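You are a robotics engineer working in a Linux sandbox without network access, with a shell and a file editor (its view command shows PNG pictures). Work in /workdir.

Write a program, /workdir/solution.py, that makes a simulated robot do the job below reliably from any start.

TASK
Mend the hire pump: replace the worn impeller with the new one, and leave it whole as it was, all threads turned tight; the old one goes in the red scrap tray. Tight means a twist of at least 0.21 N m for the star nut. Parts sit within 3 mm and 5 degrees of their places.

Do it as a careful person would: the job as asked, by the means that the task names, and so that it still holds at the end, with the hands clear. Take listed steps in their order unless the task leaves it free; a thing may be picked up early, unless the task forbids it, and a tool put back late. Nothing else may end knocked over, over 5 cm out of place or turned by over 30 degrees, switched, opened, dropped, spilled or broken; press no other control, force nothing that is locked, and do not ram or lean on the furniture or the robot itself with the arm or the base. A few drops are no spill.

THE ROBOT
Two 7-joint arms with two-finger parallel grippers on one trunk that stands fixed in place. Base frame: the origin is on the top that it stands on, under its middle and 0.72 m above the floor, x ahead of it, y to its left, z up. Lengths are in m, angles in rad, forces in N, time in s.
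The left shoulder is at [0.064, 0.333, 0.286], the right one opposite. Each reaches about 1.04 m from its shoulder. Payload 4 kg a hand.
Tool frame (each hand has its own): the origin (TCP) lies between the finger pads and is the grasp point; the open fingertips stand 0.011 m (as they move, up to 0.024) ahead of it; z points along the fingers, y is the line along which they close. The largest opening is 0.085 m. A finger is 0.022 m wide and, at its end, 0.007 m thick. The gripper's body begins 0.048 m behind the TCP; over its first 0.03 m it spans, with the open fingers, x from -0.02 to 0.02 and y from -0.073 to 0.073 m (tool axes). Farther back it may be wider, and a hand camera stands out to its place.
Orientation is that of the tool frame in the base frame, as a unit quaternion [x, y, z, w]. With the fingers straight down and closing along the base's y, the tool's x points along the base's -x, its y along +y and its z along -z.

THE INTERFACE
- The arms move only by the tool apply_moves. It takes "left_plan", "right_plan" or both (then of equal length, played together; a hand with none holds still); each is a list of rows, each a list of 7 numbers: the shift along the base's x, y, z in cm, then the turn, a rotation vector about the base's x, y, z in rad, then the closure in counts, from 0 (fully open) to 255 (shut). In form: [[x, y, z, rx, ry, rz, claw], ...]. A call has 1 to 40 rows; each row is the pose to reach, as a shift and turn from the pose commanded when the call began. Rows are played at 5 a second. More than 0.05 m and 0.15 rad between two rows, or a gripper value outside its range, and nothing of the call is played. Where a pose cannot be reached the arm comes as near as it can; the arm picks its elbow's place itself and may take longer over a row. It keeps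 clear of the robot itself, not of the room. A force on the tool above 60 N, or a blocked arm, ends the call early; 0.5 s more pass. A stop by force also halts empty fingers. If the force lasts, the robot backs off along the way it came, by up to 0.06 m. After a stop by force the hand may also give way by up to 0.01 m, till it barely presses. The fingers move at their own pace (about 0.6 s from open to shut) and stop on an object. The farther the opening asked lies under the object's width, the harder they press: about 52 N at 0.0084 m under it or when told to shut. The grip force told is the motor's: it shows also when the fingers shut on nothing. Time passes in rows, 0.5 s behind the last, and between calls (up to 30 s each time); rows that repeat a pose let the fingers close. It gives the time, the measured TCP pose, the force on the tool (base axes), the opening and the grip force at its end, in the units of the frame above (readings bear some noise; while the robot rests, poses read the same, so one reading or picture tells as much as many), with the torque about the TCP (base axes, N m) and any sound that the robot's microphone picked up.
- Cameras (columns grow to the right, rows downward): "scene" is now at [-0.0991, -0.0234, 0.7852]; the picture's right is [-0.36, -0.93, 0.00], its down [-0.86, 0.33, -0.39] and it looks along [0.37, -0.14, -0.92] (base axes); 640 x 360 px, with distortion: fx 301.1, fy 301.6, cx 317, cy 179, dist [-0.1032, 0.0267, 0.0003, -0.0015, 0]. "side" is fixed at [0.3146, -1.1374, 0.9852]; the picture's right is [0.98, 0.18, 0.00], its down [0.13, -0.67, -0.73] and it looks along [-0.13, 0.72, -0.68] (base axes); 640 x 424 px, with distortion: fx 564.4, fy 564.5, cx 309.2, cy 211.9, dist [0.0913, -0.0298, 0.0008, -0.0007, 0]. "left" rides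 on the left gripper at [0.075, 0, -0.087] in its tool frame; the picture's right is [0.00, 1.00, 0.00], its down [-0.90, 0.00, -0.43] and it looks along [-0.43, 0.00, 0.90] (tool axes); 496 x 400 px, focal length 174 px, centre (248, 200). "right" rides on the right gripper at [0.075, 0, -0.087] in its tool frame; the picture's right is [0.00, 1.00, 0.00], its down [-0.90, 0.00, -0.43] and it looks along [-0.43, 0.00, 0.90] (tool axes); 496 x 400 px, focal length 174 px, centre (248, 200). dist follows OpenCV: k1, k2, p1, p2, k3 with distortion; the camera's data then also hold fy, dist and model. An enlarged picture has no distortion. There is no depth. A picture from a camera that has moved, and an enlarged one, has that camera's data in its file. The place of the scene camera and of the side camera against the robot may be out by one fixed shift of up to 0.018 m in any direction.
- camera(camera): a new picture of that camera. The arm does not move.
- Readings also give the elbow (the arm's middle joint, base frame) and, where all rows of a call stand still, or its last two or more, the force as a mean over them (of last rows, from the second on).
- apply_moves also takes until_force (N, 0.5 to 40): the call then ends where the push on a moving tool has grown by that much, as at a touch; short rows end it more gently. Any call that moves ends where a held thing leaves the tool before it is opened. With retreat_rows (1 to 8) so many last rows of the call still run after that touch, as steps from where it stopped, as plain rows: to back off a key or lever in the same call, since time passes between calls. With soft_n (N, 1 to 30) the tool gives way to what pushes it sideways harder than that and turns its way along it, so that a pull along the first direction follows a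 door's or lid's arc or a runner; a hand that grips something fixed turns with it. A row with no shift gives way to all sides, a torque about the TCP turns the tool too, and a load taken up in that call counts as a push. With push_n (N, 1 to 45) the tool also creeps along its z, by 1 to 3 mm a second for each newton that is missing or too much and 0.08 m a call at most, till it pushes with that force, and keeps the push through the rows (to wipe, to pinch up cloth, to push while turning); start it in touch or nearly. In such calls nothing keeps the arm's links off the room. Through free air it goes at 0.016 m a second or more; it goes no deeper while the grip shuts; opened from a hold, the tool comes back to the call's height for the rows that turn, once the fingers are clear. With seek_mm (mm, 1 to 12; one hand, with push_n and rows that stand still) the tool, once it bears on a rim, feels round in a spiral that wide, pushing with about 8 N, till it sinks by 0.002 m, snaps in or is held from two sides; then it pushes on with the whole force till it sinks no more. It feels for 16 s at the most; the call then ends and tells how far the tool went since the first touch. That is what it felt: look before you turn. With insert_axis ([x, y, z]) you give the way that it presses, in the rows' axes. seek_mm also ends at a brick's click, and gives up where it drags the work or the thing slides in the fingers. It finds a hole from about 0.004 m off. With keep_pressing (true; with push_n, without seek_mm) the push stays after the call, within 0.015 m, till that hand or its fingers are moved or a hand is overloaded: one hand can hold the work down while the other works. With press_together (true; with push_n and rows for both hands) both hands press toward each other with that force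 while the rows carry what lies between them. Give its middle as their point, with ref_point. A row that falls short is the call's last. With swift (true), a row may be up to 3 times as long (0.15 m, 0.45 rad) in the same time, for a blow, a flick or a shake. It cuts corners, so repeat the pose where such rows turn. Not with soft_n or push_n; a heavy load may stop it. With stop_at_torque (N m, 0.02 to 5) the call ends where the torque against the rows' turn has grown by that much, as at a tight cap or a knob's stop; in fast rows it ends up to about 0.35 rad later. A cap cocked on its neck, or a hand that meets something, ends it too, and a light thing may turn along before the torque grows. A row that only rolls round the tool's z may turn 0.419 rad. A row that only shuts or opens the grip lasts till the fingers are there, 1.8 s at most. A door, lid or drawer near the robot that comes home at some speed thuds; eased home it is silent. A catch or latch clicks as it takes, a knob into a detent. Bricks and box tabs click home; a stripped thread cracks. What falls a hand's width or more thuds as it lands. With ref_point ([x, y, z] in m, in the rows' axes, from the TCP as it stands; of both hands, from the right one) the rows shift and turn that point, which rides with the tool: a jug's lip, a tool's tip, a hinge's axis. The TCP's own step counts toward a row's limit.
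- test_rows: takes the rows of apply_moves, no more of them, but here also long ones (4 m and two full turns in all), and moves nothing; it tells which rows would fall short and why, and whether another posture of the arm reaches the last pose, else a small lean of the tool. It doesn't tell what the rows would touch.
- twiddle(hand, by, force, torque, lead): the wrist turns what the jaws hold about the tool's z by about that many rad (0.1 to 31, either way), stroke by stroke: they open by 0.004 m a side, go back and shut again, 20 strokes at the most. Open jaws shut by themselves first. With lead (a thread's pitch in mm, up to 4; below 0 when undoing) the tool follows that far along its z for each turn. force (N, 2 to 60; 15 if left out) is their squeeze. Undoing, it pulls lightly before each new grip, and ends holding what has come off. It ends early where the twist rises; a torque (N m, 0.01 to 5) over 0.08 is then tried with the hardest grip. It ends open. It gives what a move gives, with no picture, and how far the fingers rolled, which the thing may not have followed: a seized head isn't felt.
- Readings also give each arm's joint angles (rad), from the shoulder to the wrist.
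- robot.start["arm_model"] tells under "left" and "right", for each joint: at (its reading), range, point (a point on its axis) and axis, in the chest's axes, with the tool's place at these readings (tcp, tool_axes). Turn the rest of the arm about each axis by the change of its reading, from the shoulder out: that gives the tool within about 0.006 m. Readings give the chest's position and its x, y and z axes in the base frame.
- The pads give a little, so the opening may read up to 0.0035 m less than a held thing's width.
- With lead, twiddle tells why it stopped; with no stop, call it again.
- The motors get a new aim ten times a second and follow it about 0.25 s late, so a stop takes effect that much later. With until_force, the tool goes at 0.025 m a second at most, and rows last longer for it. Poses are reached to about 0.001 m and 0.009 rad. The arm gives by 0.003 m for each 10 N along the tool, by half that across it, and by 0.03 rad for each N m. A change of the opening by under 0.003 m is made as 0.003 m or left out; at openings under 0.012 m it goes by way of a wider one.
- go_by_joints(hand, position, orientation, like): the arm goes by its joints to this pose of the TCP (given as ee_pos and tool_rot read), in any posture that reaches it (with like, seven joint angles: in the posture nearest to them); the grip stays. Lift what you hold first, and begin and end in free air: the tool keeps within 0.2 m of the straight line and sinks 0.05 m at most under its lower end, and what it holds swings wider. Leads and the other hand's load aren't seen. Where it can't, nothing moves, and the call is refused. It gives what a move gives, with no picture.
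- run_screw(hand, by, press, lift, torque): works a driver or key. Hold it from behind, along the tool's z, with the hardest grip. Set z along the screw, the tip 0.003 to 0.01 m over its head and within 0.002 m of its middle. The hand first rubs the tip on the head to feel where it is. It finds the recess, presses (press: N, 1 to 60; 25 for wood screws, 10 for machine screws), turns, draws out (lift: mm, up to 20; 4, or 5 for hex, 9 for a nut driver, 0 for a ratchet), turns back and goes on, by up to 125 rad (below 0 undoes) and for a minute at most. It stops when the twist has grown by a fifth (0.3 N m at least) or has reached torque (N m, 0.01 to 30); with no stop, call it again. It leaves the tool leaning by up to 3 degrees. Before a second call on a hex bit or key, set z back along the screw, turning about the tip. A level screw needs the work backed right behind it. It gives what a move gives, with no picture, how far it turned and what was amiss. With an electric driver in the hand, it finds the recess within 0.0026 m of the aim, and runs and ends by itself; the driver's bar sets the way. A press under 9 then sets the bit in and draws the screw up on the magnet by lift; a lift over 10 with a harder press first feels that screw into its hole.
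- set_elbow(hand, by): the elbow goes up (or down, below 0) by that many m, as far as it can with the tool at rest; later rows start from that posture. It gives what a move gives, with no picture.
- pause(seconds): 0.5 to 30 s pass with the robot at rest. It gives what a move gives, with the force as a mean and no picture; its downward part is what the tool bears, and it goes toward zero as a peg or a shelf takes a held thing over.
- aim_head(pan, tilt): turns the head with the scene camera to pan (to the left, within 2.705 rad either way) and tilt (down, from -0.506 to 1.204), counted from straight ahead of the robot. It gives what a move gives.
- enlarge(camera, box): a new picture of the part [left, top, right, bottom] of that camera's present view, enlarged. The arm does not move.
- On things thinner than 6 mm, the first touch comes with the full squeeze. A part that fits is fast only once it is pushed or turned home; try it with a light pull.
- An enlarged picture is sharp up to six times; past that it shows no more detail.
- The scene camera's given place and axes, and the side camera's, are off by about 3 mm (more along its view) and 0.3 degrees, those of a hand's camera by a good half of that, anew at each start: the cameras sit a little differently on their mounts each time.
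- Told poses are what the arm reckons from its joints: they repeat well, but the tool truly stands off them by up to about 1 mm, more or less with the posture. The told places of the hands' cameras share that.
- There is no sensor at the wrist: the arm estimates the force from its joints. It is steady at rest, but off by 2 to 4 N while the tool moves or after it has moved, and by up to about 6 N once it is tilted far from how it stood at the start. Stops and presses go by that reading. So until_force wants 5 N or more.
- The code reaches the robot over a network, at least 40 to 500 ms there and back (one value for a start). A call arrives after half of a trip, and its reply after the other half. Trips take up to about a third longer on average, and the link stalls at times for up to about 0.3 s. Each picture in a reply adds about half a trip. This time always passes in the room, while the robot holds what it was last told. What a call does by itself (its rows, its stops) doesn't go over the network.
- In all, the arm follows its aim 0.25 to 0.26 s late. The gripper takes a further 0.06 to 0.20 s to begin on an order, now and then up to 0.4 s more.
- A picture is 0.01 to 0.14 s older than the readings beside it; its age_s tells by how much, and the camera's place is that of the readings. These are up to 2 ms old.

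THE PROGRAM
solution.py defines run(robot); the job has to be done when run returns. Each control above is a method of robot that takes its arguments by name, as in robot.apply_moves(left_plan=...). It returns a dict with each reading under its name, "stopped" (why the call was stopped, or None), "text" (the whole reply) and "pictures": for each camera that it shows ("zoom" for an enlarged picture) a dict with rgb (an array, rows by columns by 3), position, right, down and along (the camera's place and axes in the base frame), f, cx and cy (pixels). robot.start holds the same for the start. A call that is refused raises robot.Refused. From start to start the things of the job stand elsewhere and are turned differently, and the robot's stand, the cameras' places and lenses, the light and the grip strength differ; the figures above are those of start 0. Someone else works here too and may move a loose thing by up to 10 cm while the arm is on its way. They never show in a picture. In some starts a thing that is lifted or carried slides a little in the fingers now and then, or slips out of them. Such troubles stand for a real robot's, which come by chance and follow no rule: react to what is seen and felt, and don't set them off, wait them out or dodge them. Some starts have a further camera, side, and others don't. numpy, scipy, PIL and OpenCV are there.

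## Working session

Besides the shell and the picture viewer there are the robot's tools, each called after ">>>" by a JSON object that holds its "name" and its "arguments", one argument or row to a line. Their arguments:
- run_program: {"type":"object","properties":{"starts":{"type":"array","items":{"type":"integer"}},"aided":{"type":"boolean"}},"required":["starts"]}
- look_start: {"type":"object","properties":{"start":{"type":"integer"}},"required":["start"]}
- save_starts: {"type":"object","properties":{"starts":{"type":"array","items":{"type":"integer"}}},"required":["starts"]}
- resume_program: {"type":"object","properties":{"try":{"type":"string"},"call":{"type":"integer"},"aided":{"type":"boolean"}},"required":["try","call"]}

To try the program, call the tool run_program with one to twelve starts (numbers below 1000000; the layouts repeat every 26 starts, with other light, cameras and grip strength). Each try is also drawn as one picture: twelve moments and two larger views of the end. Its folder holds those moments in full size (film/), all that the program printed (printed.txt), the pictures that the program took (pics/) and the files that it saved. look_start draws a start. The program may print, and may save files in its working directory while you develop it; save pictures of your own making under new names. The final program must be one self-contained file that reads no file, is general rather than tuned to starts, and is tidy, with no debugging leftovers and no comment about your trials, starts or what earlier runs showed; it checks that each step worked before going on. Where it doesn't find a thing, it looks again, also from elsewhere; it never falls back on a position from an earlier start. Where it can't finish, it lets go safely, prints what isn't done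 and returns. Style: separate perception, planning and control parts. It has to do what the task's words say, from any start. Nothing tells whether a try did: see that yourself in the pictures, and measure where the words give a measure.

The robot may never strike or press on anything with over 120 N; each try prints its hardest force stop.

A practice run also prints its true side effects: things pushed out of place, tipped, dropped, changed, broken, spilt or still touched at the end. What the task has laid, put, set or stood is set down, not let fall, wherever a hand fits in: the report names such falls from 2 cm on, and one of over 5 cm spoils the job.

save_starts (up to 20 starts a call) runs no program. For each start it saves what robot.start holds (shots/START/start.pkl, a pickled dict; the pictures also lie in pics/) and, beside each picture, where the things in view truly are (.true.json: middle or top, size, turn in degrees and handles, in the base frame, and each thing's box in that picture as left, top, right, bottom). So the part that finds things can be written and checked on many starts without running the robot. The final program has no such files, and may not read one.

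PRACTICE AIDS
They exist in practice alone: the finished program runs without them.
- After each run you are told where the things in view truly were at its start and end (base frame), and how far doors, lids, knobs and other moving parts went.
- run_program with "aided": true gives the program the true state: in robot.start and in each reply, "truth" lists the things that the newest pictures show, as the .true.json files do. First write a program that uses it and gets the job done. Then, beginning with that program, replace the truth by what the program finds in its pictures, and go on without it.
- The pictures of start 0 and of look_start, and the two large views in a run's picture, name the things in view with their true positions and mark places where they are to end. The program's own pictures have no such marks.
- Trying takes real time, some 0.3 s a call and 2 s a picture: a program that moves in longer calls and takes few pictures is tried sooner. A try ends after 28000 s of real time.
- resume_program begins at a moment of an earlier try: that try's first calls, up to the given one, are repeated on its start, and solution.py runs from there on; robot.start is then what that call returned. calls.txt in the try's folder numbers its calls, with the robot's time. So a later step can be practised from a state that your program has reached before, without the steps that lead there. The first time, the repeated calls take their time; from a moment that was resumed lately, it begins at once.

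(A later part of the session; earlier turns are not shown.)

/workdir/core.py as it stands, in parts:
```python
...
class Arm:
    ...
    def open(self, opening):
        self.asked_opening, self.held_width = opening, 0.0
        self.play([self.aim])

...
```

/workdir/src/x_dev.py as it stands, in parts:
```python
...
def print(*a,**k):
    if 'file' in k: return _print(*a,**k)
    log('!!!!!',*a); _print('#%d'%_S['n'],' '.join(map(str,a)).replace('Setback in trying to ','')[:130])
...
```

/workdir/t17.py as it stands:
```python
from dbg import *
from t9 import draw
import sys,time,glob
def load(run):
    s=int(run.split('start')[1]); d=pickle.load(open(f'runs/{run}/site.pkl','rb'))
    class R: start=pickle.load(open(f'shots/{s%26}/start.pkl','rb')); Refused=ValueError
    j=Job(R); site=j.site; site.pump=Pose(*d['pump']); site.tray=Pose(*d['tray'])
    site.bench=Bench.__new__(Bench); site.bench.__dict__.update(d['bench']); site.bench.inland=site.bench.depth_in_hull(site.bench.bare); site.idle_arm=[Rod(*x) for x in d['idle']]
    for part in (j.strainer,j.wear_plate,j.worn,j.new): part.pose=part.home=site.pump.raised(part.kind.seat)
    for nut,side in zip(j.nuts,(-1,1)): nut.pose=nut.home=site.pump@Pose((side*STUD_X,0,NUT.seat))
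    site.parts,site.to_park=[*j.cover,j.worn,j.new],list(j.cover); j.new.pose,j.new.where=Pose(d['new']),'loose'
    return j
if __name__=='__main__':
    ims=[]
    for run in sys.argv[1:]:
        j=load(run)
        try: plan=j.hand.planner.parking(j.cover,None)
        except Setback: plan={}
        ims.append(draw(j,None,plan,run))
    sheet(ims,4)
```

```bash
cd /workdir && cat src/d_control.py
```

```text
# =================================================================== control

class Rig:
    """The robot, with its latest readings and the sounds heard."""

    def __init__(self, robot):
        self.robot, self.readings, self.sounds = robot, robot.start, ""

    def call(self, control, **arguments):
        try:
            reply = getattr(self.robot, control)(**arguments)
        except self.robot.Refused as refusal:
            raise Setback(f"{control} was refused: {refusal}") from refusal
        if "left_ee_pos" in reply:
            self.readings = reply
        self.sounds += " ".join(line for line in reply["text"].splitlines() if line.startswith("heard"))
        return reply

    def look(self, pan):
        self.call("aim_head", pan=float(np.clip(pan, -2.7, 2.7)), tilt=1.2)
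        return View(self.call("camera", camera="scene")["pictures"]["scene"])


class Slip(Setback):
    """What was held has left the fingers."""


class Arm:
    """One arm with its gripper and camera. It keeps track of the pose last commanded, its aim."""

    def __init__(self, rig, name):
        self.rig, self.name = rig, name
        start = rig.readings
        model, chest = start["arm_model"][name], np.array(start["chest position"])
        self.joints = list(zip(chest + model["point"], model["axis"], model["at"]))
        self.reach = Reach(chest + (*model["point"][0][:2], 0))
        self.first_tool, self.aim, self.aim_is_sure = self.tool, self.tool, True
        self.asked_opening, self.held_width = FULL_OPENING, 0.0
        self.mount = self.tool.inverse() @ camera_pose(start["pictures"][name])
        self.lens = View(start["pictures"][name])
        self.correction = np.zeros(6)

    def reading(self, what):
        return self.rig.readings[f"{self.name}_{what}"]

    @property
    def tool(self):
        return Pose(self.reading("ee_pos"), Rotation.from_quat(self.reading("tool_rot")).as_matrix())

    @property
    def opening(self):
        return self.reading("width")

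    @property
    def links(self):
        joints = self.reach.shoulder, self.reading("elbow"), self.reach.wrist(self.tool), self.tool.p
        return [Rod(start, end, radius) for start, end, radius in zip(joints, joints[1:], (0.055, 0.055, 0.09))]

    def rows(self, poses):
        claw = int(round(255 * (1 - np.clip(self.asked_opening / FULL_OPENING, 0, 1))))
        rows, last = [], np.zeros(3)
        for pose in poses:
            vector = turn_vector(pose.R @ self.aim.R.T)
            last = min(vector, vector - 2 * np.pi * unit(vector), key=lambda way: np.linalg.norm(way - last))
            rows.append([*map(float, 100 * (pose.p - self.aim.p)), *map(float, last), claw])
        return {f"{self.name}_plan": rows}

    def can_reach(self, poses):
        """Whether the arm itself says that it can go through these poses."""
        rows = self.reach.route([self.aim, *poses], 0.2, 0.7)[:40]
        with suppress(Setback):
            return "fall short" not in self.rig.call("test_rows", **self.rows(rows))["text"]
        return False

    def play(self, poses, **options):
        """Runs the tool through poses. Returns why it was stopped, or None."""
        poses, stopped = list(poses), None
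        while poses and not stopped:
            batch, poses = poses[:40], poses[40:]
            stopped = self.rig.call("apply_moves", **self.rows(batch), **options)["stopped"]
            self.aim = batch[-1]
            if stopped or "push_n" in options:
                self.aim, self.aim_is_sure = self.tool, False
        if self.opening < self.held_width - 0.008:
            self.held_width = 0.0
            raise Slip("it slipped out of the fingers")
        return stopped

    def move(self, goal, stride=0.045):
        """Goes to a pose in free air, and brings the aim into line with where the tool is."""
        stopped = self.play(self.reach.route([self.aim, goal], stride))
        miss = np.concatenate([self.tool.p - self.aim.p, turn_vector(self.tool.R @ self.aim.R.T)])
        off, turned = np.linalg.norm(miss.reshape(2, 3), axis=1)
        sure = self.aim_is_sure and off < 0.003 and turned < 0.02
        self.aim, self.aim_is_sure = self.aim.nudged(miss * (0.3 if sure else 1.0)), True
        if stopped or off > 0.008 or turned > 0.06:
            raise Setback(stopped or "the arm fell short")

    def probe(self, z, force, stride=0.003):
        """Goes straight up or down toward a height until the force grows by so much; returns whether it did."""
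        start, was_sure = self.aim, self.aim_is_sure
        rises = np.linspace(0, z - start.p[2], int(abs(z - start.p[2]) / stride) + 2)[1:]
        touched = bool(self.play([start.raised(rise) for rise in rises], until_force=force))
        if touched:
            self.aim, self.aim_is_sure = start.raised(self.tool.p[2] - start.p[2]), was_sure
        return touched

    def seek(self, force, width):
        """Feels round under a downward push until the held part sinks."""
        self.play([self.aim] * 2, push_n=force, seek_mm=width, insert_axis=[0, 0, -1])

    def roll(self, angle, rise=0.0, axis=None, **options):
        """Turns the tool about the vertical through itself or through a point; returns the angle turned."""
        start, step = self.aim, 0.4 if axis is None else 0.14
        axis = start.p if axis is None else axis
        shares = np.linspace(0, 1, int(abs(angle) / step) + 2)[1:]
        self.play([start.turned_about(axis, share * angle).raised(share * rise) for share in shares], **options)
        return self.reach.roll(self.aim) - self.reach.roll(start)

    @property
    def turned_over(self):
        """Whether the shoulder or the wrist has flipped, which leaves its joints near their ends."""
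        first, _, third, _, _, sixth, _ = self.reading("joint angles")
        return sixth < 0 or max(abs(first + self.reach.swing(self.reach.wrist(self.tool))), abs(third)) > 2.0

    def tool_at(self, angles):
        """The tool's pose at some joint angles."""
        tool = self.first_tool
        for (point, axis, first), angle in zip(self.joints[::-1], angles[::-1]):
            spin = turn((angle - first) * np.array(axis))
            tool = Pose(point + spin @ (tool.p - point), spin @ tool.R)
        return tool

    def turn_back(self):
        """Brings the arm by its joints, a little at a time, into its plain posture with the tool high up."""
        plain = (-self.reach.swing(self.reach.wrist(self.tool)), 0.0, 0.0, 1.5, 0.0, np.pi - 1.5, 0.0)
        for angles in np.linspace(self.reading("joint angles"), plain, 6)[1:]:
            tool = self.tool_at(angles)
            self.rig.call("go_by_joints", hand=self.name, position=tool.p.tolist(),
                          orientation=Rotation.from_matrix(tool.R).as_quat().tolist(), like=angles.tolist())
            self.aim, self.aim_is_sure = self.tool, False

    def open(self, opening):
        self.asked_opening, self.held_width = opening, 0.0
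        self.play([self.aim])

    def grip(self, width):
        """Shuts the fingers on something of this width."""
        self.open(0.0)
        if abs(self.opening - width + 0.001) > 0.005:
            raise Slip("the fingers did not close on it")
        self.held_width = self.opening

    def look(self, points=None):
        """A picture of the hand's camera, enlarged round some points if they are given."""
        if points is None:
            picture = self.rig.call("camera", camera=self.name)["pictures"][self.name]
        else:
            self.lens.camera = self.tool @ self.mount
            size = np.array(self.lens.rgb.shape[1::-1])
            pixels = self.lens.project(points)
            half = size / 2 * np.clip(((np.ptp(pixels, axis=0) + 45) / size).max(), 1 / 5, 1)
            middle = np.clip((pixels.min(0) + pixels.max(0)) / 2, half, size - half)
            box = [int(round(edge)) for edge in (*(middle - half), *(middle + half))]
            picture = self.rig.call("enlarge", camera=self.name, box=box)["pictures"]["zoom"]
        return View(picture, camera_pose(picture) @ self.mount.inverse(), self.opening, self.correction)


class Hand:
    """What one arm does with the pump's parts. Each skill checks its own outcome and raises a Setback if it failed."""
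    PITCH, THREAD = 0.001, 0.006

    def __init__(self, arm, site):
        self.arm, self.site, self.planner = arm, site, Planner(site, arm.reach)
        self.part = self.grip = None  # the part in the fingers, and the tool's pose in that part's frame

    # ---- getting about

    def way(self, goal, spheres, before=(), but=(), load=None):
        """A free way to a pose that the arm bears out, from here or on from the end of another way."""
        for corners in islice(self.planner.paths([self.arm.aim, *before][-1], goal, spheres, but, load), 12):
            if self.arm.can_reach([*before, *corners]):
                return [*before, *corners]
        raise NoWay("there is no free way for the hand")

    def spheres(self, opening=0.0):
        return hand_spheres(max(self.arm.opening, opening), *((self.part.kind, self.grip) if self.part else ()))

    def travel(self, goal, opening=None):
        corners = self.way(goal, self.spheres(opening or 0.0), load=self.part)
        if opening is not None:
            self.arm.asked_opening = opening
        for corner in corners:
            self.arm.move(corner, 0.03 if self.part else 0.045)

    def rest(self):
        """Goes up and out to the arm's own side."""
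        swing = 1.35 * self.arm.reach.side
        self.travel(tool_pose(self.arm.reach.perch(swing), swing))

    def untwist(self):
        """If the arm has turned over, goes up to where it can be turned back in free air, and does so."""
        arm = self.arm
        if arm.turned_over:
            perch = arm.reach.carried(arm.aim, arm.reach.perch(arm.reach.swing(arm.aim.p)))
            with suppress(Setback):
                for corner in next(self.planner.paths(arm.aim, perch, self.spheres()), ()):
                    arm.move(corner, 0.03)
            with suppress(Setback):
                if arm.tool.p[2] > Bench.HIGH[2]:
                    arm.turn_back()

    # ---- looking

    def look_from(self, place, roll=0.0):
        self.travel(self.planner.viewpoint(place, roll), FULL_OPENING)
        return self.arm.look()

    def views_from(self, places):
        """A view from each of those places that the hand can get to, with the camera to either side in turn."""
        for index, place in enumerate(places):
            with suppress(NoWay):
                yield self.look_from(place, (-1) ** index)

    def sight(self, part, shift=0.012):
        """Whether a part shows close to where it should be. Takes down its pose, or that it is lost."""
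        view = self.arm.look(part.pose.apply(part.kind.shape.points))
        self.site.note(part, measure(part.kind, [view], part.pose, (shift, shift, 0), np.pi if part.kind is NUT else 0.3))
        return part.where != "lost"

    def examine(self, part, place):
        """Whether a part lies at a place, any way up, as seen from several sides. Takes down its pose."""
        views = []
        surroundings = place + (part.kind.shape.radius + 0.015) * np.vstack([np.eye(3), -np.eye(3)])
        for tool in islice(self.planner.lookouts(part, place, self.arm.mount.p), 7):
            with suppress(NoWay):
                self.travel(tool, FULL_OPENING)
                view = self.arm.look(surroundings)
                if view.mask(part.kind.colour).mean() > 0.01:
                    views.append(view)
            if len(views) == 3:
                break
        self.site.note(part, measure_loose(part.kind, views, place) if len(views) > 1 else None)
        return part.where != "lost"

    def leads(self, part):
        """Places where a lost part may be: its seat if it was there, then patches of its colour, the nearest first."""
        last, pump, middle = part.pose.levelled(0).p, self.site.pump.p, part.kind.middle * UP
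        if apart(part.pose, part.home) < 0.02:
            yield part.home.p + middle
        for view in self.views_from([last + 0.3 * UP] * 2 + self.planner.tour()):
            places = (patches(part.kind, view, view.tool.levelled(0).p + middle, 1.2 * view.tool.p[2])
                      + patches(part.kind, view, pump + HOUSING_TOP * UP + middle, 0.1))
            places = [place for place in places if self.site.could_be(part, place)]
            yield from sorted(places, key=lambda place: np.linalg.norm((place - last)[:2]))[:3]

    def find(self, part):
        """Searches for a part if it is lost."""
        examined = []
        for place in self.leads(part) if part.where == "lost" else ():
            if all(np.linalg.norm(place - other) > 0.025 for other in examined):
                examined.append(place)
                if self.examine(part, place) or len(examined) == 8:
                    break
        if part.where == "lost":
            raise Setback(f"the {part.kind.name} is nowhere to be seen")

    # ---- taking and putting

    def choose(self, part, targets):
        """The best pick for which there is a way there and on: the part's pose, the grip and the target."""
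        kind = part.kind
        for source, grip, target in self.planner.picks(part, targets)[:8]:
            with suppress(NoWay):
                way = self.way((source @ grip).raised(HOVER), self.spheres(kind.grip_width + 0.022))
                way += [source @ grip, kind.freed(source) @ grip]
                way = self.way(kind.freed(target) @ grip, hand_spheres(kind.grip_width, kind, grip), way, [part])
                if self.arm.can_reach(way + [target @ grip]):
                    return source, grip, target
        raise NoWay(f"the {kind.name} cannot be taken where it has to go")

    def take(self, part, targets):
        """Grips a part so that it can go to one of the targets, and lifts it. Returns that target."""
        for _ in range(4):
            self.find(part)
            self.untwist()
            source, grip, target = self.choose(part, targets)
            self.travel((source @ grip).raised(HOVER), part.kind.grip_width + 0.022)
            if part.where == "pump" or self.sight(part) and apart(source, part.pose) < 0.01:
                break
        else:
            raise Setback(f"the {part.kind.name} does not stay where it was seen")
        source = part.pose if part.kind.has_ears else Pose(part.pose.p, source.R)
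        self.arm.move((source @ grip).raised(0.03))
        if self.arm.probe((source @ grip).p[2], 10, 0.005):
            raise Setback(f"the fingers met something over the {part.kind.name}")
        self.close_on(part, source)
        self.lift()
        return target

    def close_on(self, part, pose):
        self.part, part.pose = part, pose
        self.arm.grip(part.kind.grip_width)
        self.grip = pose.inverse() @ self.arm.aim

    @property
    def held_pose(self):
        return self.arm.tool @ self.grip.inverse()

    def lift(self):
        """Draws the held part slowly up until it is free."""
        self.part.where, pose = "hand", self.held_pose
        self.arm.move(self.arm.aim.raised(self.part.kind.freed(pose).p[2] - pose.p[2]), 0.003)

    def bring_over(self, target):
        """Carries the part to just over a pose, and lines it up with that pose as it is seen to lie in the fingers."""
        kind = self.part.kind
        self.travel(kind.freed(target) @ self.grip)
        view = self.arm.look(self.held_pose.apply(kind.shape.points))
        pose = measure_held(kind, view, self.grip)
        if pose is not None:
            self.grip = pose.inverse() @ view.tool
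            self.arm.move(kind.freed(target) @ self.grip)

    def settle(self, target):
        """Lowers the part until it bears; returns whether it has come down to the target."""
        for force in (6, 8):
            self.arm.probe((target @ self.grip).p[2] - 0.006, force)
            if self.held_pose.p[2] - target.p[2] < 0.0045:
                return True
        return False

    def release(self, pose, where):
        self.part.pose, self.part.where = pose, where
        opening, self.part = self.part.kind.grip_width + 0.014, None
        self.arm.open(opening)
        self.arm.move(self.arm.aim.raised(HOVER), 0.015)

    def put_down(self, target):
        part = self.part
        self.bring_over(target)
        if not self.settle(target) and (part.kind is not NUT or self.held_pose.p[2] - target.p[2] > 0.012):
            part.shunned.append(target)
            raise Setback("something is in the way")
        self.release(target, "loose")
        if not self.sight(part):
            raise Setback(f"the {part.kind.name} is not where it was put")
        self.untwist()

    def park(self, part):
        """Puts a part on the bench, leaving room for those that are to follow. It is taken first unless it is held."""
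        for _ in range(10):
            spot = self.planner.parking([part] + [other for other in self.site.to_park if other is not part], self.grip)[part]
            with suppress(NoWay):
                return self.put_down(self.planner.best_hold(part, self.grip, [spot])[0] if self.part else self.take(part, [spot]))
            part.shunned.append(spot)
        raise NoWay(f"there is no way to a free spot for the {part.kind.name}")

    def recover(self, setback):
        """Brings the hand back to free air and empty, with what it holds put down on the bench."""
        part = self.part
        if part and isinstance(setback, Slip):
            part.pose, part.where = self.held_pose if part.where == "hand" else part.pose, "lost"
        if part and part.where == "hand":
            if self.held_pose.p[2] < STUD_TOP + 0.008:
                self.lift()
            self.untwist()
            if part.pose.p[2] < HOUSING_TOP / 2 and part.pose not in part.shunned[-1:]:
                with suppress(NoWay):
                    return self.put_down(part.pose)
            return self.park(part)
        self.part = None
        self.arm.open(min(self.arm.opening + 0.014, FULL_OPENING))
        with suppress(Setback):
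            self.arm.move(self.arm.aim.raised(np.clip(0.25 - self.arm.aim.p[2], 0, HOVER)), 0.015)

    # ---- fitting

    def insert(self, target):
        """Lowers the held part over its studs or shaft until it rests at the target."""
        for _ in range(3):
            self.bring_over(target)
            if not self.settle(target):
                self.arm.seek(8, 4)
            if self.held_pose.p[2] - target.p[2] < 0.0045 and apart(self.held_pose, target) < 0.005:
                return
            self.lift()
        raise Setback(f"the {self.part.kind.name} does not go on")

    def fit(self, part):
        """Takes a loose part to its place in the pump, and looks that it lies there."""
        target = self.take(part, [part.home])
        self.insert(target)
        self.release(target, "pump")
        if not self.sight(part, 0.008) or part.where != "pump":
            raise Setback(f"the {part.kind.name} does not sit in its place")

    def press_home(self, part):
        """Presses on a part's middle with shut fingers until it snaps in."""
        arm, upright = self.arm, grips(part.kind)[0]
        top = part.home.raised(part.kind.shape.height + 0.024 - part.kind.grip_height)
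        tool = self.planner.best_hold(part, upright, [top])[0] @ upright
        self.travel(tool.raised(0.03))
        arm.open(0.0)
        arm.probe(tool.p[2] - 0.006, 8)
        start = arm.aim
        while "snap" not in arm.rig.sounds and arm.reading("force")[2] < 50 and start.p[2] - arm.aim.p[2] < 0.035:
            if arm.play([arm.aim.raised(-0.002)]):
                break
        arm.play([start])
        arm.move(start.raised(0.03))
        if "snap" not in arm.rig.sounds:
            raise Setback(f"the {part.kind.name} did not snap home")

    # ---- the star nuts

    def free_stroke(self, nut):
        """The headings between which the hand can turn a nut, in the order that undoes it."""
        place = nut.home.p + NUT.grip_height * UP
        for margin in (0.015, 0.03, 0.045):
            ends = self.planner.stroke(place, margin)
            tools = [tool_pose(place, direction) for direction in np.linspace(*ends, 5)]
            with suppress(NoWay):
                if self.arm.can_reach(self.way(tools[0].raised(HOVER), hand_spheres(0.044), but=[nut]) + tools):
                    return ends
        raise NoWay("the arm cannot turn the nut")

    def regrip(self, nut, direction):
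        """Takes a new hold on a nut that sits on its stud."""
        tool = tool_pose((*nut.home.p[:2], nut.pose.p[2] + NUT.grip_height), direction)
        if self.part is nut:
            self.arm.open(0.044)
            self.arm.roll(self.arm.reach.roll(tool) - self.arm.reach.roll(self.arm.aim))
            self.arm.move(tool)
        else:
            self.travel(tool.raised(HOVER), 0.044)
            self.arm.move(tool.raised(0.025))
            if self.arm.probe(tool.p[2], 10, 0.005):
                raise Setback("the fingers met something over the nut")
        self.close_on(nut, Pose.level(*nut.home.p[:2], nut.pose.p[2], direction - np.pi / 2))

    def wind(self, nut, direction, **options):
        """Turns the gripped nut until the hand has a heading, following the thread."""
        angle = wrap(direction - self.arm.reach.swing(nut.home.p)) - self.arm.reach.roll(self.arm.aim)
        rise = np.clip(nut.pose.p[2] + self.PITCH * angle / (2 * np.pi), NUT.seat, NUT.seat + self.THREAD) - nut.pose.p[2]
        turned = self.arm.roll(angle, rise, **options)
        nut.pose = nut.pose.raised(rise * turned / angle)
        return abs(turned)

    def comes_off(self):
        """Pulls lightly on the gripped nut; if it stays, the hand goes back."""
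        start = self.arm.aim
        self.arm.probe(start.p[2] + 0.006, 8, 0.001)
        if self.arm.tool.p[2] - start.p[2] > 0.004:
            return True
        self.arm.play([start])
        return False

    def unscrew(self, nut):
        """Undoes a nut and lifts it off its stud."""
        first, last = self.free_stroke(nut)
        turned = 0.0
        while turned < 12 * 2 * np.pi:
            self.regrip(nut, first)
            turned += self.wind(nut, last)
            if nut.pose.p[2] > NUT.seat + self.THREAD / 2 and self.comes_off():
                return self.lift()
        raise Setback("the nut does not come off")

    def start_nut(self, nut):
        """Takes a loose nut, sets it on its stud and turns it until the thread holds it."""
        last, first = self.free_stroke(nut)
        self.take(nut, [nut.home])
        target = Pose.level(*nut.home.p[:2], NUT.seat + self.THREAD, first - np.pi / 2)
        for _ in range(3):
            self.insert(target)
            nut.pose = target
            self.wind(nut, last, axis=nut.home.p)
            if not self.comes_off():
                nut.where = "pump"
                return
            self.lift()
        raise Setback("the nut does not catch its thread")

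    def nip(self, nut, first, last):
        """Turns the gripped nut on in small steps; returns whether it has become tight.

        The wrist reads a twist only roughly, so the nut counts as tight when that reading is far above the
        0.21 N m asked, or when its lobes have twice forced the fingers apart, which takes twice as much.
        """
        idle, narrowest, lobes = self.arm.reading("moment")[2], self.arm.opening, 0
        for direction in np.arange(first, last, -0.09)[1:]:
            self.wind(nut, direction)
            narrowest = min(narrowest, self.arm.opening)
            if self.arm.opening - narrowest > 0.0006:
                narrowest, lobes = self.arm.opening, lobes + 1
            if lobes == 2 or self.arm.reading("moment")[2] - idle > 0.9:
                return True
        return False

    def tighten(self, nut):
        """Runs a nut down its stud, briskly until it nears its seat, and nips it tight."""
        last, first = self.free_stroke(nut)
        seated = False
        for _ in range(int(9 * 2 * np.pi / (first - last))):
            self.regrip(nut, first)
            if not seated and nut.pose.p[2] > NUT.seat + self.PITCH * (first - last) / (2 * np.pi):
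                seated = self.wind(nut, last, stop_at_torque=0.4) < first - last - 0.1 and nut.pose.p[2] < NUT.seat + self.PITCH
            elif self.nip(nut, first, last):
                return self.release(nut.home, "pump")
        self.unscrew(nut)
        raise Setback("the nut does not run down and get tight")
```

```bash
cd /workdir && cat src/e_job.py src/x_dev.py build.py
```

```text
# =================================================================== the job

class Job:
    """The repair, step by step. Each step begins with an empty hand and can be tried again after a setback."""
    ATTEMPTS = 8

    def __init__(self, robot):
        self.rig = Rig(robot)
        arms = [Arm(self.rig, name) for name in ("left", "right")]
        self.site = Site([arm.reach.shoulder for arm in arms])
        self.worker, self.helper = (Hand(arm, self.site) for arm in arms)
        self.hand, self.site.idle_arm = self.worker, self.helper.arm.links
        self.nuts = [Part(NUT, Pose(), Pose(), "pump") for _ in range(2)]
        self.strainer, self.wear_plate, self.worn = (Part(kind, Pose(), Pose(), "pump")
                                                     for kind in (STRAINER, WEAR_PLATE, WORN_IMPELLER))
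        self.new = Part(NEW_IMPELLER, Pose(), Pose(), "lost")
        self.cover = [*self.nuts, self.strainer, self.wear_plate]
        self.first_views = [View(robot.start["pictures"][name]) for name in ("scene", "left", "right")]

    def steps(self):
        return [("find the pump", self.find_pump), ("survey the bench", self.survey),
                *[(f"take off the {part.kind.name}", partial(self.strip, part)) for part in self.cover],
                ("put the worn impeller in the scrap tray", self.scrap),
                ("fit the new impeller", partial(self.fit, self.new)),
                ("press the new impeller home", lambda: self.hand.press_home(self.new)),
                *[(f"refit the {part.kind.name}", partial(self.fit, part)) for part in (self.wear_plate, self.strainer)],
                *[("screw a star nut tight", partial(self.screw_on, nut)) for nut in self.nuts],
                ("take the hand away", self.withdraw)]

    def run(self):
        steps = self.steps()
        for index, (name, step) in enumerate(steps):
            if not self.attempt(name, step):
                self.give_up()
                print("Not done:", "; ".join(name for name, _ in steps[index:]))
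                return
        print("The pump has its new impeller and is whole and tight; the worn one lies in the scrap tray.")

    def attempt(self, name, step):
        setback = None
        for _ in range(self.ATTEMPTS):
            try:
                if setback:
                    self.hand.recover(setback)
                self.hand.untwist()
                step()
                return True
            except Setback as error:
                setback = error
                print(f"Setback in trying to {name}: {error}")
        return False

    def give_up(self):
        """Lets go of what the hand holds, without letting it fall, and takes the hand away."""
        self.attempt("let go", lambda: self.hand.recover(None))
        self.attempt("take the hand away", self.withdraw)

    def use(self, hand):
        """Changes hands; the one that was at work goes to rest."""
        if hand is not self.hand:
            self.hand.rest()
            self.hand, self.site.idle_arm = hand, self.hand.arm.links

    # ---- getting to know the site

    def find_pump(self):
        """Takes both arms out of the way, finds the pump from the head, and chooses the arm that can work on it."""
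        self.use(self.helper)
        self.use(self.worker)
        views = chain(self.first_views[:1], map(self.rig.look, (0, -1, 1)))
        self.site.pump = pump = next(filter(None, map(find_pump, views)), None)
        if pump is None:
            raise Setback("the pump is not to be seen")
        studs = pump.apply([(-STUD_X, 0, 0), (STUD_X, 0, 0)])
        self.worker, self.helper = sorted((self.worker, self.helper), key=lambda hand: hand.arm.reach.strain(studs))
        self.use(self.worker)

    def survey(self):
        """Maps the bench, measures the pump and calibrates the hand's camera on it."""
        site, hand, arm = self.site, self.hand, self.hand.arm
        pan = np.arctan2(site.pump.p[1], site.pump.p[0] + 0.1)
        far = [self.rig.look(pan + side) for side in (0, -1.2, 1.2)]
        others = [self.helper.arm.look()] + self.first_views
        near = list(hand.views_from(hand.planner.tour()))
        site.bench = Bench(far + near + others, site.blocks(), site.pump)
        close = []
        for roll, z in ((-2.1, 0.27), (-0.7, 0.25), (0.7, 0.27), (2.1, 0.25)):
            direction = arm.reach.swing(site.pump.p) + roll
            hand.travel(hand.planner.clear_above(tool_pose(site.pump.p + z * UP, direction) @ Pose((-0.03, 0, 0))))
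            near.append(arm.look())
            close.append(arm.look(site.pump.apply(circle(0.1, 0.15))))
        far.append(self.rig.look(1.35 * arm.reach.side))
        measured = calibrate(close, site.pump)
        if measured is None:
            raise Setback("the close views do not bear the pump out")
        shift = measured[0].p - fit(PUMP_LID, far[:1], site.pump, (0.008, 0.008, 0))[0].p
        site.pump, arm.correction = facing_outlet(measured[0], near), measured[1]
        for view in far + self.first_views[:1]:
            view.correct(np.array([*shift @ view.told.R, 0, 0, 0]))
        for view in near:
            view.correct(arm.correction)
        self.place_parts(far[:1] + near)
        site.bench = Bench(far + near + others, site.blocks(), site.pump)

    def place_parts(self, views):
        site = self.site
        for part in (self.strainer, self.wear_plate, self.worn, self.new):
            part.pose = part.home = site.pump.raised(part.kind.seat)
        for nut, side in zip(self.nuts, (-1, 1)):
            nut.pose = nut.home = site.pump @ Pose((side * STUD_X, 0, NUT.seat))
        site.parts, site.to_park = [*self.cover, self.worn, self.new], list(self.cover)
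        site.tray = find_tray(views, site.pump.p, 0.5)
        if site.tray is None:
            raise Setback("the scrap tray is not to be seen")
        site.note(self.new, next((pose for view in views for pose in locate(NEW_IMPELLER, view, site.pump.p, 0.6)), None))
        self.hand.find(self.new)

    # ---- taking the pump apart

    def strip(self, part):
        """Takes a part of the cover off the pump and parks it on the bench."""
        self.hand.find(part)
        if part.where == "pump" and part.kind is NUT:
            self.hand.unscrew(part)
        if part.pose.p[2] > HOUSING_TOP / 2:
            self.hand.park(part)
        self.site.to_park.remove(part)

    def take_with_either_hand(self, part, choices):
        """Takes a part, with the working hand if it can, for the first choice of targets that serves. Returns the target."""
        for hand, targets in product((self.worker, self.helper), filter(None, choices)):
            self.use(hand)
            with suppress(NoWay):
                return hand.take(part, targets)
        raise NoWay(f"neither hand can move the {part.kind.name}")

    def tray_spots(self):
        return [self.site.tray @ Pose((x, 0, TRAY_FLOOR)) for x in (0, -0.018, 0.018)]

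    def sight_tray(self, view):
        """Whether a view shows the tray near where it was. Takes down its pose."""
        tray = find_tray([view], self.site.tray.p, 0.2)
        self.site.tray = tray or self.site.tray
        return tray is not None

    def scrap(self):
        target = self.take_with_either_hand(self.worn, [self.tray_spots()])
        hand = self.hand
        hand.travel(target.raised(0.1) @ hand.grip)
        self.sight_tray(hand.arm.look())
        hand.put_down(hand.planner.best_hold(self.worn, hand.grip, self.tray_spots())[0])
        if not any(map(self.sight_tray, hand.views_from([self.worn.pose.p + 0.2 * UP] + hand.planner.tour()))):
            raise Setback("the scrap tray is not to be seen")
        if np.any(abs(self.site.tray.inverse().apply(self.worn.pose.p)[:2]) > np.subtract(TRAY_HALF, 0.03)):
            raise Setback("the worn impeller is not in the tray")

    # ---- putting it together

    def fetch(self, part):
        """Sees to it that the working hand can take a part to the pump, by moving it or setting it upright if need be."""
        for _ in range(5):
            self.use(self.worker)
            self.hand.find(part)
            with suppress(NoWay):
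                if part.where == "pump" or self.hand.choose(part, [part.home]):
                    return
            rests = [rest for rest in NUT_RESTS if rest.tilt < part.pose.tilt + 0.3] if part.kind is NUT else [Pose()]
            part.shunned.append(part.pose)
            target = self.take_with_either_hand(part, [self.hand.planner.handy_spots(part, rest) for rest in rests])
            self.hand.put_down(target)
        raise Setback(f"the {part.kind.name} cannot be brought to hand")

    def fit(self, part):
        self.fetch(part)
        if part.where != "pump":
            self.hand.fit(part)

    def screw_on(self, nut):
        self.fetch(nut)
        if nut.where != "pump":
            self.hand.start_nut(nut)
        self.hand.tighten(nut)

    def withdraw(self):
        self.hand.look_from(self.site.pump.p + 0.36 * UP)


def run(robot):
    Job(robot).run()
import pickle, time, traceback
_LOG=[None]; _S={'n':0,'T':{},'t0':time.time(),'job':None,'k':0,'ims':[]}
def log(*a):
    if _LOG[0] is None: _LOG[0]=open('log.txt','w')
    print(*a,file=_LOG[0],flush=True)
def _f(a,n=1): return '['+' '.join('%.*f'%(n,x) for x in a)+']'
def _ps(p): return 'None' if p is None else '(%.1f %.1f %.1f y%.1f t%.1f)'%(*(p.p*1000),np.degrees(p.yaw),np.degrees(p.tilt))
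_call=Rig.call
def _logged(self,c,**k):
    _S['n']+=1
    r=_call(self,c,**k)
    opt={a:b for a,b in k.items() if not a.endswith('_plan')}
    if 'left_ee_pos' in r and c!='aim_head':
        h=k.get('hand') or ('right' if 'right_plan' in k else 'left'); rows=k.get(h+'_plan',[[0]*7])
        T=Pose(r[h+'_ee_pos'],Rotation.from_quat(r[h+'_tool_rot']).as_matrix())
        extra=[l[:150] for l in r['text'].split('\n') if not l.startswith(('left_','right_','chest','head','clock','left joints','right joints','stopped'))]
        log('#%d'%_S['n'],h[0],'t%.0f'%r['clock'],c if c!='apply_moves' else '%dr'%len(rows),_f(np.array(rows[-1][:3])*10),'%.2f'%rows[-1][5],rows[-1][6],opt or '','->',_f(T.p*1000),'h%.1f'%np.degrees(wrap(heading(T))),'l%.1f'%np.degrees(np.arccos(min(1,-T.R[2,2]))),'F',_f(r[h+'_force']),'M',_f(r[h+'_moment'],2),'w%.1f'%(r[h+'_width']*1000),'q',_f(r[h+'_joint angles']),(r['stopped'] or '').replace('stopped in ','')[:75],extra or '')
    else: log('#%d'%_S['n'],c,r['text'][:200] if c=='test_rows' else k.get('box',''))
    if r.get('pictures') and 'truth' in r:
        _S['truth']=r['truth']
        for t in r['truth']:
            if t['name'] in('scrap',): continue
            key=(t['name'],tuple(t.get('centre',t.get('top'))),t.get('yaw'),t.get('tilt'))
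            if key not in _S['T']: _S['T'][key]=1; log('      T',*key,t.get('foot_top_z'))
    return r
Rig.call=_logged
def _overlay(view,shape,pose,text):
    k=2; im=cv2.resize(view.rgb,None,fx=k,fy=k,interpolation=cv2.INTER_CUBIC)
    keep=shape.visible_from(pose.inverse().apply(view.camera.p))&view.shows(pose.apply(shape.points))
    for u in view.project(pose.apply(shape.points[keep])): cv2.circle(im,tuple(int(x) for x in np.rint(((u+0.5)*k-0.5)*16)),18,(0,255,0),-1,cv2.LINE_AA,4)
    im=cv2.resize(im,(496,400),interpolation=cv2.INTER_AREA); cv2.putText(im,text,(4,16),0,0.5,(255,0,255),1)
    cv2.imwrite('fit_%03d_%d.jpg'%(_S['n'],_S['k']),im[:,:,::-1]); _S['k']+=1
_fit=fit
def fit(*a,**k):
    r=_fit(*a,**k); _S['fit']=r; return r
_measure=measure; _REC=[]
def _slim(v):
    v=copy(v); v.__dict__.pop('hues',None); v.__dict__.pop('tone',None); return {k:((x.p,x.R) if isinstance(x,Pose) else x) for k,x in v.__dict__.items()}
def _col(kind,views,pose): return max(min(v.share(kind.colour,pose.apply(circle(s*kind.disc[0],kind.disc[1])),of_seen=True) for s in(.55,.8)) for v in views)
_loose=measure_loose
def measure_loose(kind,views,near):
    t0=time.time(); r=_loose(kind,views,near)
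    log('      LOOSE',kind.name,len(views),_ps(r),'%.1fs'%(time.time()-t0))
    for v in views: _overlay(v,kind.shape,r or Pose(near),'loose '+_ps(r))
    pickle.dump((kind.name,[_slim(v) for v in views],near,_S.get('truth')),open('l_%03d.pkl'%_S['n'],'wb'))
    return r
_tray=find_tray
def find_tray(views,near,reach):
    r=_tray(views,near,reach); log('      TRAY',_ps(r)); return r
def measure(kind,views,guess,*a,**k):
    r=_measure(kind,views,guess,*a,**k); pose,sup=_S['fit']
    col=_col(kind,views,pose)
    if views[0].focal[0]>180 and views[0].distortion is None or not guess.p.any():
        text='%s %s d%s sup %.2f col %.2f %s'%('held' if not guess.p.any() else 'seen',kind.name,_ps(Pose(pose.p-guess.p,pose.R@guess.R.T)),sup,col,'ok' if r else 'FAIL')
        log('      M',text); _overlay(views[0],kind.shape,pose,text.replace(kind.name,''))
        pickle.dump((kind.name,_slim(views[0]),(guess.p,guess.R),a,k,_S.get('truth')),open('m_%03d.pkl'%_S['n'],'wb'))
    else: log('      L',kind.name,_ps(pose),'sup %.2f col %.2f'%(sup,col),'ok' if r else '')
    return r
def _trace(cls,name,after=None):
    fn=getattr(cls,name)
    def w(self,*a,**k):
        log('  >',name,*[x.kind.name if isinstance(x,Part) else _ps(x) if isinstance(x,Pose) else x if isinstance(x,(str,float,Exception)) else '' for x in a])
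        r=fn(self,*a,**k)
        if after: log('  <',name,after(self,r,*a))
        return r
    setattr(cls,name,w)
for n in('take','put_down','insert','press_home','unscrew','start_nut','tighten','recover','release','park','rest'): _trace(Hand,n)
_trace(Job,'fetch'); _trace(Arm,'turn_back'); _trace(Hand,'nip',lambda s,r,*a:r)
_trace(Hand,'bring_over',lambda s,r,t:_ps(s.held_pose)); _trace(Hand,'sight',lambda s,r,p,*a:(_ps(p.pose),p.where)); _trace(Hand,'examine',lambda s,r,p,pl:(_f(pl*1000),_ps(p.pose),p.where)); _trace(Hand,'settle',lambda s,r,t:'%.1f'%((s.held_pose.p[2]-t.p[2])*1000)); _trace(Hand,'choose',lambda s,r,*a:(_ps(r[0]),'lean %.2f'%lean_of(r[0]@r[1]),_ps(r[2])))
_trace(Job,'survey',lambda s,r:(_ps(s.site.pump),_f(s.hand.arm.correction*1000),_ps(s.site.tray),_ps(s.new.pose)))
_attempt=Job.attempt
def _att(self,name,step):
    log('=====',name,'real %.0f'%(time.time()-_S['t0'])); _S['marks']=_S.get('marks',[])+[_S['n']]
    r=_attempt(self,name,step)
    if name.startswith('survey') and r:
        b=self.site.bench; pickle.dump(dict(bench=b.__dict__,pump=(self.site.pump.p,self.site.pump.R),tray=(self.site.tray.p,self.site.tray.R),new=self.new.pose.p,idle=[(x.start,x.end,x.radius) for x in self.site.idle_arm],arm=self.hand.arm.name,corr=self.hand.arm.correction),open('site.pkl','wb'))
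    return r and name!=STOP_AFTER
Job.attempt=_att
_print=print
def print(*a,**k):
    if 'file' in k: return _print(*a,**k)
    log('!!!!!',*a); _print('#%d'%_S['n'],' '.join(map(str,a)).replace('Setback in trying to ','')[:130])
STOP_AFTER=None
def run(robot):
    job=Job(robot)
    try: job.run()
    except Exception: log(traceback.format_exc()); _print(traceback.format_exc()[-500:])
    _print('clock %.0f real %.0f'%(job.rig.readings['clock'],time.time()-_S['t0']))
import glob,sys
src=''.join(open(f).read() for f in sorted(glob.glob('/workdir/src/[a-e]_*.py')))
open('/workdir/core.py','w').write(src)
if len(sys.argv)>1:
    tail=''.join('\n\n'+open(f).read() for f in sys.argv[1:] if f!='final')
    open('/workdir/solution.py','w').write(src+tail)
print(len(src.splitlines()),'lines')
```

```bash
cd /workdir && cut -c1-260 runs/031_start104/calls.txt | head -30; ls runs/031_start104 runs/031_start104/pics | head -30; ls runs/031_start397/pics | wc -l; tail -5 runs/031_start397/calls.txt | cut -c1-200
```

```text
1 0.2 s test_rows
2 7.8 s apply_moves
3 8.1 s test_rows
4 8.3 s test_rows
5 8.6 s test_rows
6 8.8 s test_rows
7 9.7 s apply_moves
8 10.6 s apply_moves
9 10.9 s test_rows
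10 11.1 s test_rows
11 11.3 s test_rows
12 11.6 s test_rows
13 12.5 s apply_moves
14 13.4 s apply_moves
15 13.7 s test_rows
16 14.0 s test_rows
17 14.2 s test_rows
18 14.4 s test_rows
19 15.4 s apply_moves
20 16.4 s apply_moves
21 16.6 s test_rows
22 16.9 s test_rows
23 17.2 s test_rows
24 17.4 s test_rows
25 18.4 s apply_moves
26 19.3 s apply_moves
27 19.5 s test_rows
28 19.8 s test_rows
29 20.0 s test_rows
30 20.3 s test_rows
runs/031_start104:
calls.txt
film
film.png
pics
printed.txt
solution.py

runs/031_start104/pics:
000_left.json
000_left.png
000_right.json
000_right.png
000_scene.json
000_scene.png
000_side.json
000_side.png
144
493 769.4 s enlarge
494 769.8 s test_rows
495 772.1 s apply_moves
496 774.8 s apply_moves
497 775.0 s camera
```

>>> {"name": "save_starts", "arguments": {
  "starts": [104,397]
}}

```text
shots/104: start.pkl, pics/000_scene.true.json, pics/000_right.true.json, pics/000_left.true.json, pics/000_side.true.json
shots/397: start.pkl, pics/000_scene.true.json, pics/000_right.true.json, pics/000_left.true.json, pics/000_side.true.json
```

```bash
cd /workdir && python3 - <<'E'
import pickle,numpy as np
s=pickle.load(open('shots/104/start.pkl','rb'))
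for k,v in s.items():
    if k not in('pictures','arm_model','text'): print(k,v)
print(s['arm_model']['right']['point'][0], s['arm_model']['left']['point'][0])
E
cat dry.py | head -60; ls runs/031_start397/pics | tail -60 | tr '\n' ' '
```

```text
stopped None
clock 0.0
left_ee_pos [0.3707, -0.0604, 0.4598]
left_tool_rot [0.001, 1.0, 0.0, -0.001]
left_force [0.0, 0.0, 0.1]
left_moment [0.0, -0.01, 0.0]
left_width 0.0851
left_gripper_force 0.1
left_joint angles [0.93, 0.515, 0.091, 0.674, -0.049, 1.957, 2.272]
left_elbow [0.188, 0.1668, 0.6519]
right_ee_pos [0.319, -0.3314, 0.4116]
right_tool_rot [0.001, 1.0, -0.001, 0.0]
right_force [-0.7, 0.0, -0.3]
right_moment [-0.04, -0.09, -0.01]
right_width 0.0851
right_gripper_force 0.0
right_joint angles [1.723, -0.557, 0.935, 1.667, 0.456, 1.805, 2.386]
right_elbow [0.101, -0.5442, 0.6461]
chest position [-0.0, 0.0, 0.286]
chest axes [[1.0, -0.0002, 0.0], [0.0002, 1.0, 0.0], [0.0, 0.0, 1.0]]
head pan, tilt [-0.726, 1.15]
[0.06, -0.33, -0.1283] [0.06, 0.33, -0.1283]
"""offline dry run of the planning with a teleporting arm"""
import sys,time,glob,os
os.environ['OMP_NUM_THREADS']=os.environ['OPENBLAS_NUM_THREADS']='1'
from t17 import *
import builtins
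A=core.Arm; H=core.Hand
A.tool=property(lambda s:s.__dict__.get('_t') or Pose(s.reading('ee_pos'),Rotation.from_quat(s.reading('tool_rot')).as_matrix()))
A.opening=property(lambda s:s.held_width or s.asked_opening)
A.turned_over=False
A.can_reach=lambda s,p:True
def play(s,poses,**k): poses=list(poses); s._t=s.aim=poses[-1]; s.dist=getattr(s,'dist',0)+len(poses)
A.play=play
def probe(s,z,f,stride=0):
    s._t=s.aim=Pose((*s.aim.p[:2],z+(0.006 if f in(6,8) and stride==0 else 0)),s.aim.R); return False
A.probe=probe
def grip(s,w): s.asked_opening=0; s.held_width=w
A.grip=grip; A.look=lambda s,p=None:None
def links(s):
    sh=s.reach.shoulder; w=s.reach.wrist(s.tool); return [Rod(sh,sh+(0,0,.42),.055),Rod(sh+(0,0,.42),w,.055),Rod(w,s.tool.p,.09)]
A.links=property(links)
core.measure_held=lambda *a:None; core.find_tray=lambda v,p,r:Pose(p)
def sight(s,p,sh=0): s.site.note(p,p.pose); return True
H.sight=sight; H.nip=lambda *a:True; H.comes_off=lambda s:s.part.where=='pump' and s.part in s.site.to_park
_rd=A.reading
A.reading=lambda s,w:[0,0,60] if w=='force' else _rd(s,w)
def prep(run):
    j=load(run); j.rig.sounds='snap'; b=j.site.bench
    ex=np.min([k.gap(b.points) for k in pump_blocks(j.site.pump)],0)<0.02
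    if True:
        b.taken[ex]=False; b.clearance=(ndimage.distance_transform_edt(~b.taken)-0.5)*b.CELL; b.heights=ndimage.maximum_filter((b.taken*np.arange(b.taken.shape[2])*.01).max(-1),11)
    r=j.helper.arm.reach; j.helper.arm._t=j.helper.arm.aim=tool_pose(r.perch(-1.35),-1.35)
    j.hand.arm._t=j.hand.arm.aim=j.hand.planner.viewpoint(j.site.pump.p+0.3*UP); return j
def whole(run):
    j=prep(run); out=[]; t0=time.time(); core.print=lambda *a:out.append(' '.join(a)[21:]); j.ATTEMPTS=3
    for name,step in j.steps()[2:]:
        if not j.attempt(name,step): out.append('FAILED '+name); break
    return run,round(time.time()-t0),j.worker.arm.dist,getattr(j.helper.arm,'dist',0),out
def sites():
    R={}
    for f in sorted(glob.glob('runs/0*/site.pkl')): R[int(f.split('start')[1].split('/')[0])%26]=f.split('/')[1]
    return [R[k] for k in sorted(R)]
if __name__=='__main__':
    from multiprocessing import Pool
    for r in Pool(os.cpu_count()).imap(whole,sys.argv[1:] or sites()): print(*r)
370_left.json 370_left.png 373_zoom.json 373_zoom.png 381_zoom.json 381_zoom.png 387_zoom.json 387_zoom.png 393_zoom.json 393_zoom.png 401_left.json 401_left.png 404_zoom.json 404_zoom.png 413_zoom.json 413_zoom.png 418_zoom.json 418_zoom.png 424_zoom.json 424_zoom.png 432_left.json 432_left.png 435_zoom.json 435_zoom.png 444_zoom.json 444_zoom.png 449_zoom.json 449_zoom.png 455_zoom.json 455_zoom.png 463_left.json 463_left.png 466_zoom.json 466_zoom.png 475_zoom.json 475_zoom.png 480_zoom.json 480_zoom.png 486_zoom.json 486_zoom.png 494_left.json 494_left.png 498_zoom.json 498_zoom.png 506_zoom.json 506_zoom.png 511_zoom.json 511_zoom.png 517_zoom.json 517_zoom.png 525_left.json 525_left.png 529_zoom.json 529_zoom.png 537_zoom.json 537_zoom.png 542_zoom.json 542_zoom.png 546_left.json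 546_left.png 
```

```bash
cd /workdir && cat mont.py | head -20; ls runs/031_start397/pics/*.png | xargs -n1 basename | tr '\n' ' '; sed -n 255,330p runs/031_start397/calls.txt | awk '{printf "%s %s %s | ", $1,$2,$4}'
```

```text
import sys,cv2,numpy as np
out=sys.argv[1]; n=int(sys.argv[2]); fs=sys.argv[3:]
ims=[cv2.imread(f) for f in fs]
h=max(i.shape[0] for i in ims); w=max(i.shape[1] for i in ims)
rows=(len(ims)+n-1)//n
M=np.zeros((rows*h,n*w,3),np.uint8)
for k,(i,f) in enumerate(zip(ims,fs)):
    M[(k//n)*h:(k//n)*h+i.shape[0],(k%n)*w:(k%n)*w+i.shape[1]]=i
    cv2.putText(M,f.split('/')[-1][:-4],((k%n)*w+3,(k//n)*h+14),0,0.45,(0,255,0),1)
cv2.imwrite(out,M)
000_left.png 000_right.png 000_scene.png 000_side.png 008_scene.png 010_scene.png 012_scene.png 013_right.png 016_left.png 020_left.png 024_left.png 028_left.png 031_left.png 035_left.png 038_left.png 042_left.png 045_left.png 046_zoom.png 050_left.png 051_zoom.png 054_left.png 055_zoom.png 059_left.png 060_zoom.png 062_scene.png 157_zoom.png 163_zoom.png 247_zoom.png 253_zoom.png 268_zoom.png 273_zoom.png 289_zoom.png 295_zoom.png 311_left.png 319_zoom.png 324_zoom.png 330_zoom.png 339_left.png 342_zoom.png 350_zoom.png 355_zoom.png 361_zoom.png 370_left.png 373_zoom.png 381_zoom.png 387_zoom.png 393_zoom.png 401_left.png 404_zoom.png 413_zoom.png 418_zoom.png 424_zoom.png 432_left.png 435_zoom.png 444_zoom.png 449_zoom.png 455_zoom.png 463_left.png 466_zoom.png 475_zoom.png 480_zoom.png 486_zoom.png 494_left.png 498_zoom.png 506_zoom.png 511_zoom.png 517_zoom.png 525_left.png 529_zoom.png 537_zoom.png 542_zoom.png 546_left.png 255 465.1 enlarge | 256 465.7 test_rows | 257 466.3 test_rows | 258 466.5 test_rows | 259 466.7 test_rows | 260 468.6 apply_moves | 261 469.7 apply_moves | 262 470.9 apply_moves | 263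 471.8 apply_moves | 264 473.7 apply_moves | 265 475.0 apply_moves | 266 479.5 apply_moves | 267 479.9 test_rows | 268 481.2 apply_moves | 269 484.0 apply_moves | 270 485.2 apply_moves | 271 485.4 camera | 272 485.9 test_rows | 273 486.1 test_rows | 274 486.6 test_rows | 275 491.9 apply_moves | 276 492.3 test_rows | 277 494.9 apply_moves | 278 495.1 enlarge | 279 496.1 apply_moves | 280 499.8 apply_moves | 281 500.9 apply_moves | 282 502.6 apply_moves | 283 502.7 enlarge | 284 503.1 test_rows | 285 504.3 test_rows | 286 504.6 test_rows | 287 504.7 test_rows | 288 506.0 apply_moves | 289 506.2 enlarge | 290 507.4 apply_moves | 291 509.5 apply_moves | 292 510.8 apply_moves | 293 513.9 apply_moves | 294 514.3 test_rows | 295 515.4 apply_moves | 296 518.2 apply_moves | 297 518.4 camera | 298 518.9 test_rows | 299 520.1 apply_moves | 300 520.3 enlarge | 301 521.4 apply_moves | 302 523.3 apply_moves | 303 524.9 apply_moves | 304 528.0 apply_moves | 305 528.3 test_rows | 306 531.1 apply_moves | 307 532.0 apply_moves | 308 532.2 enlarge | 309 533.2 apply_moves | 310 536.9 apply_moves | 311 538.0 apply_moves | 312 539.9 apply_moves | 313 540.1 enlarge | 314 540.5 test_rows | 315 541.8 test_rows | 316 542.0 test_rows | 317 542.1 test_rows | 318 545.2 apply_moves | 319 545.4 enlarge | 320 546.5 apply_moves | 321 548.7 apply_moves | 322 550.0 apply_moves | 323 553.1 apply_moves | 324 553.5 test_rows | 325 554.6 apply_moves | 326 556.7 apply_moves | 327 556.9 camera | 328 557.3 test_rows | 329 558.6 apply_moves | 330 558.8 enlarge | 
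```

```bash
cd /workdir/runs/031_start397/pics && python3 ../../../mont.py /tmp/m.png 3 010_scene.png 008_scene.png 311_left.png 319_zoom.png 330_zoom.png 339_left.png 342_zoom.png 350_zoom.png 370_left.png
```

```text
(no output)
```

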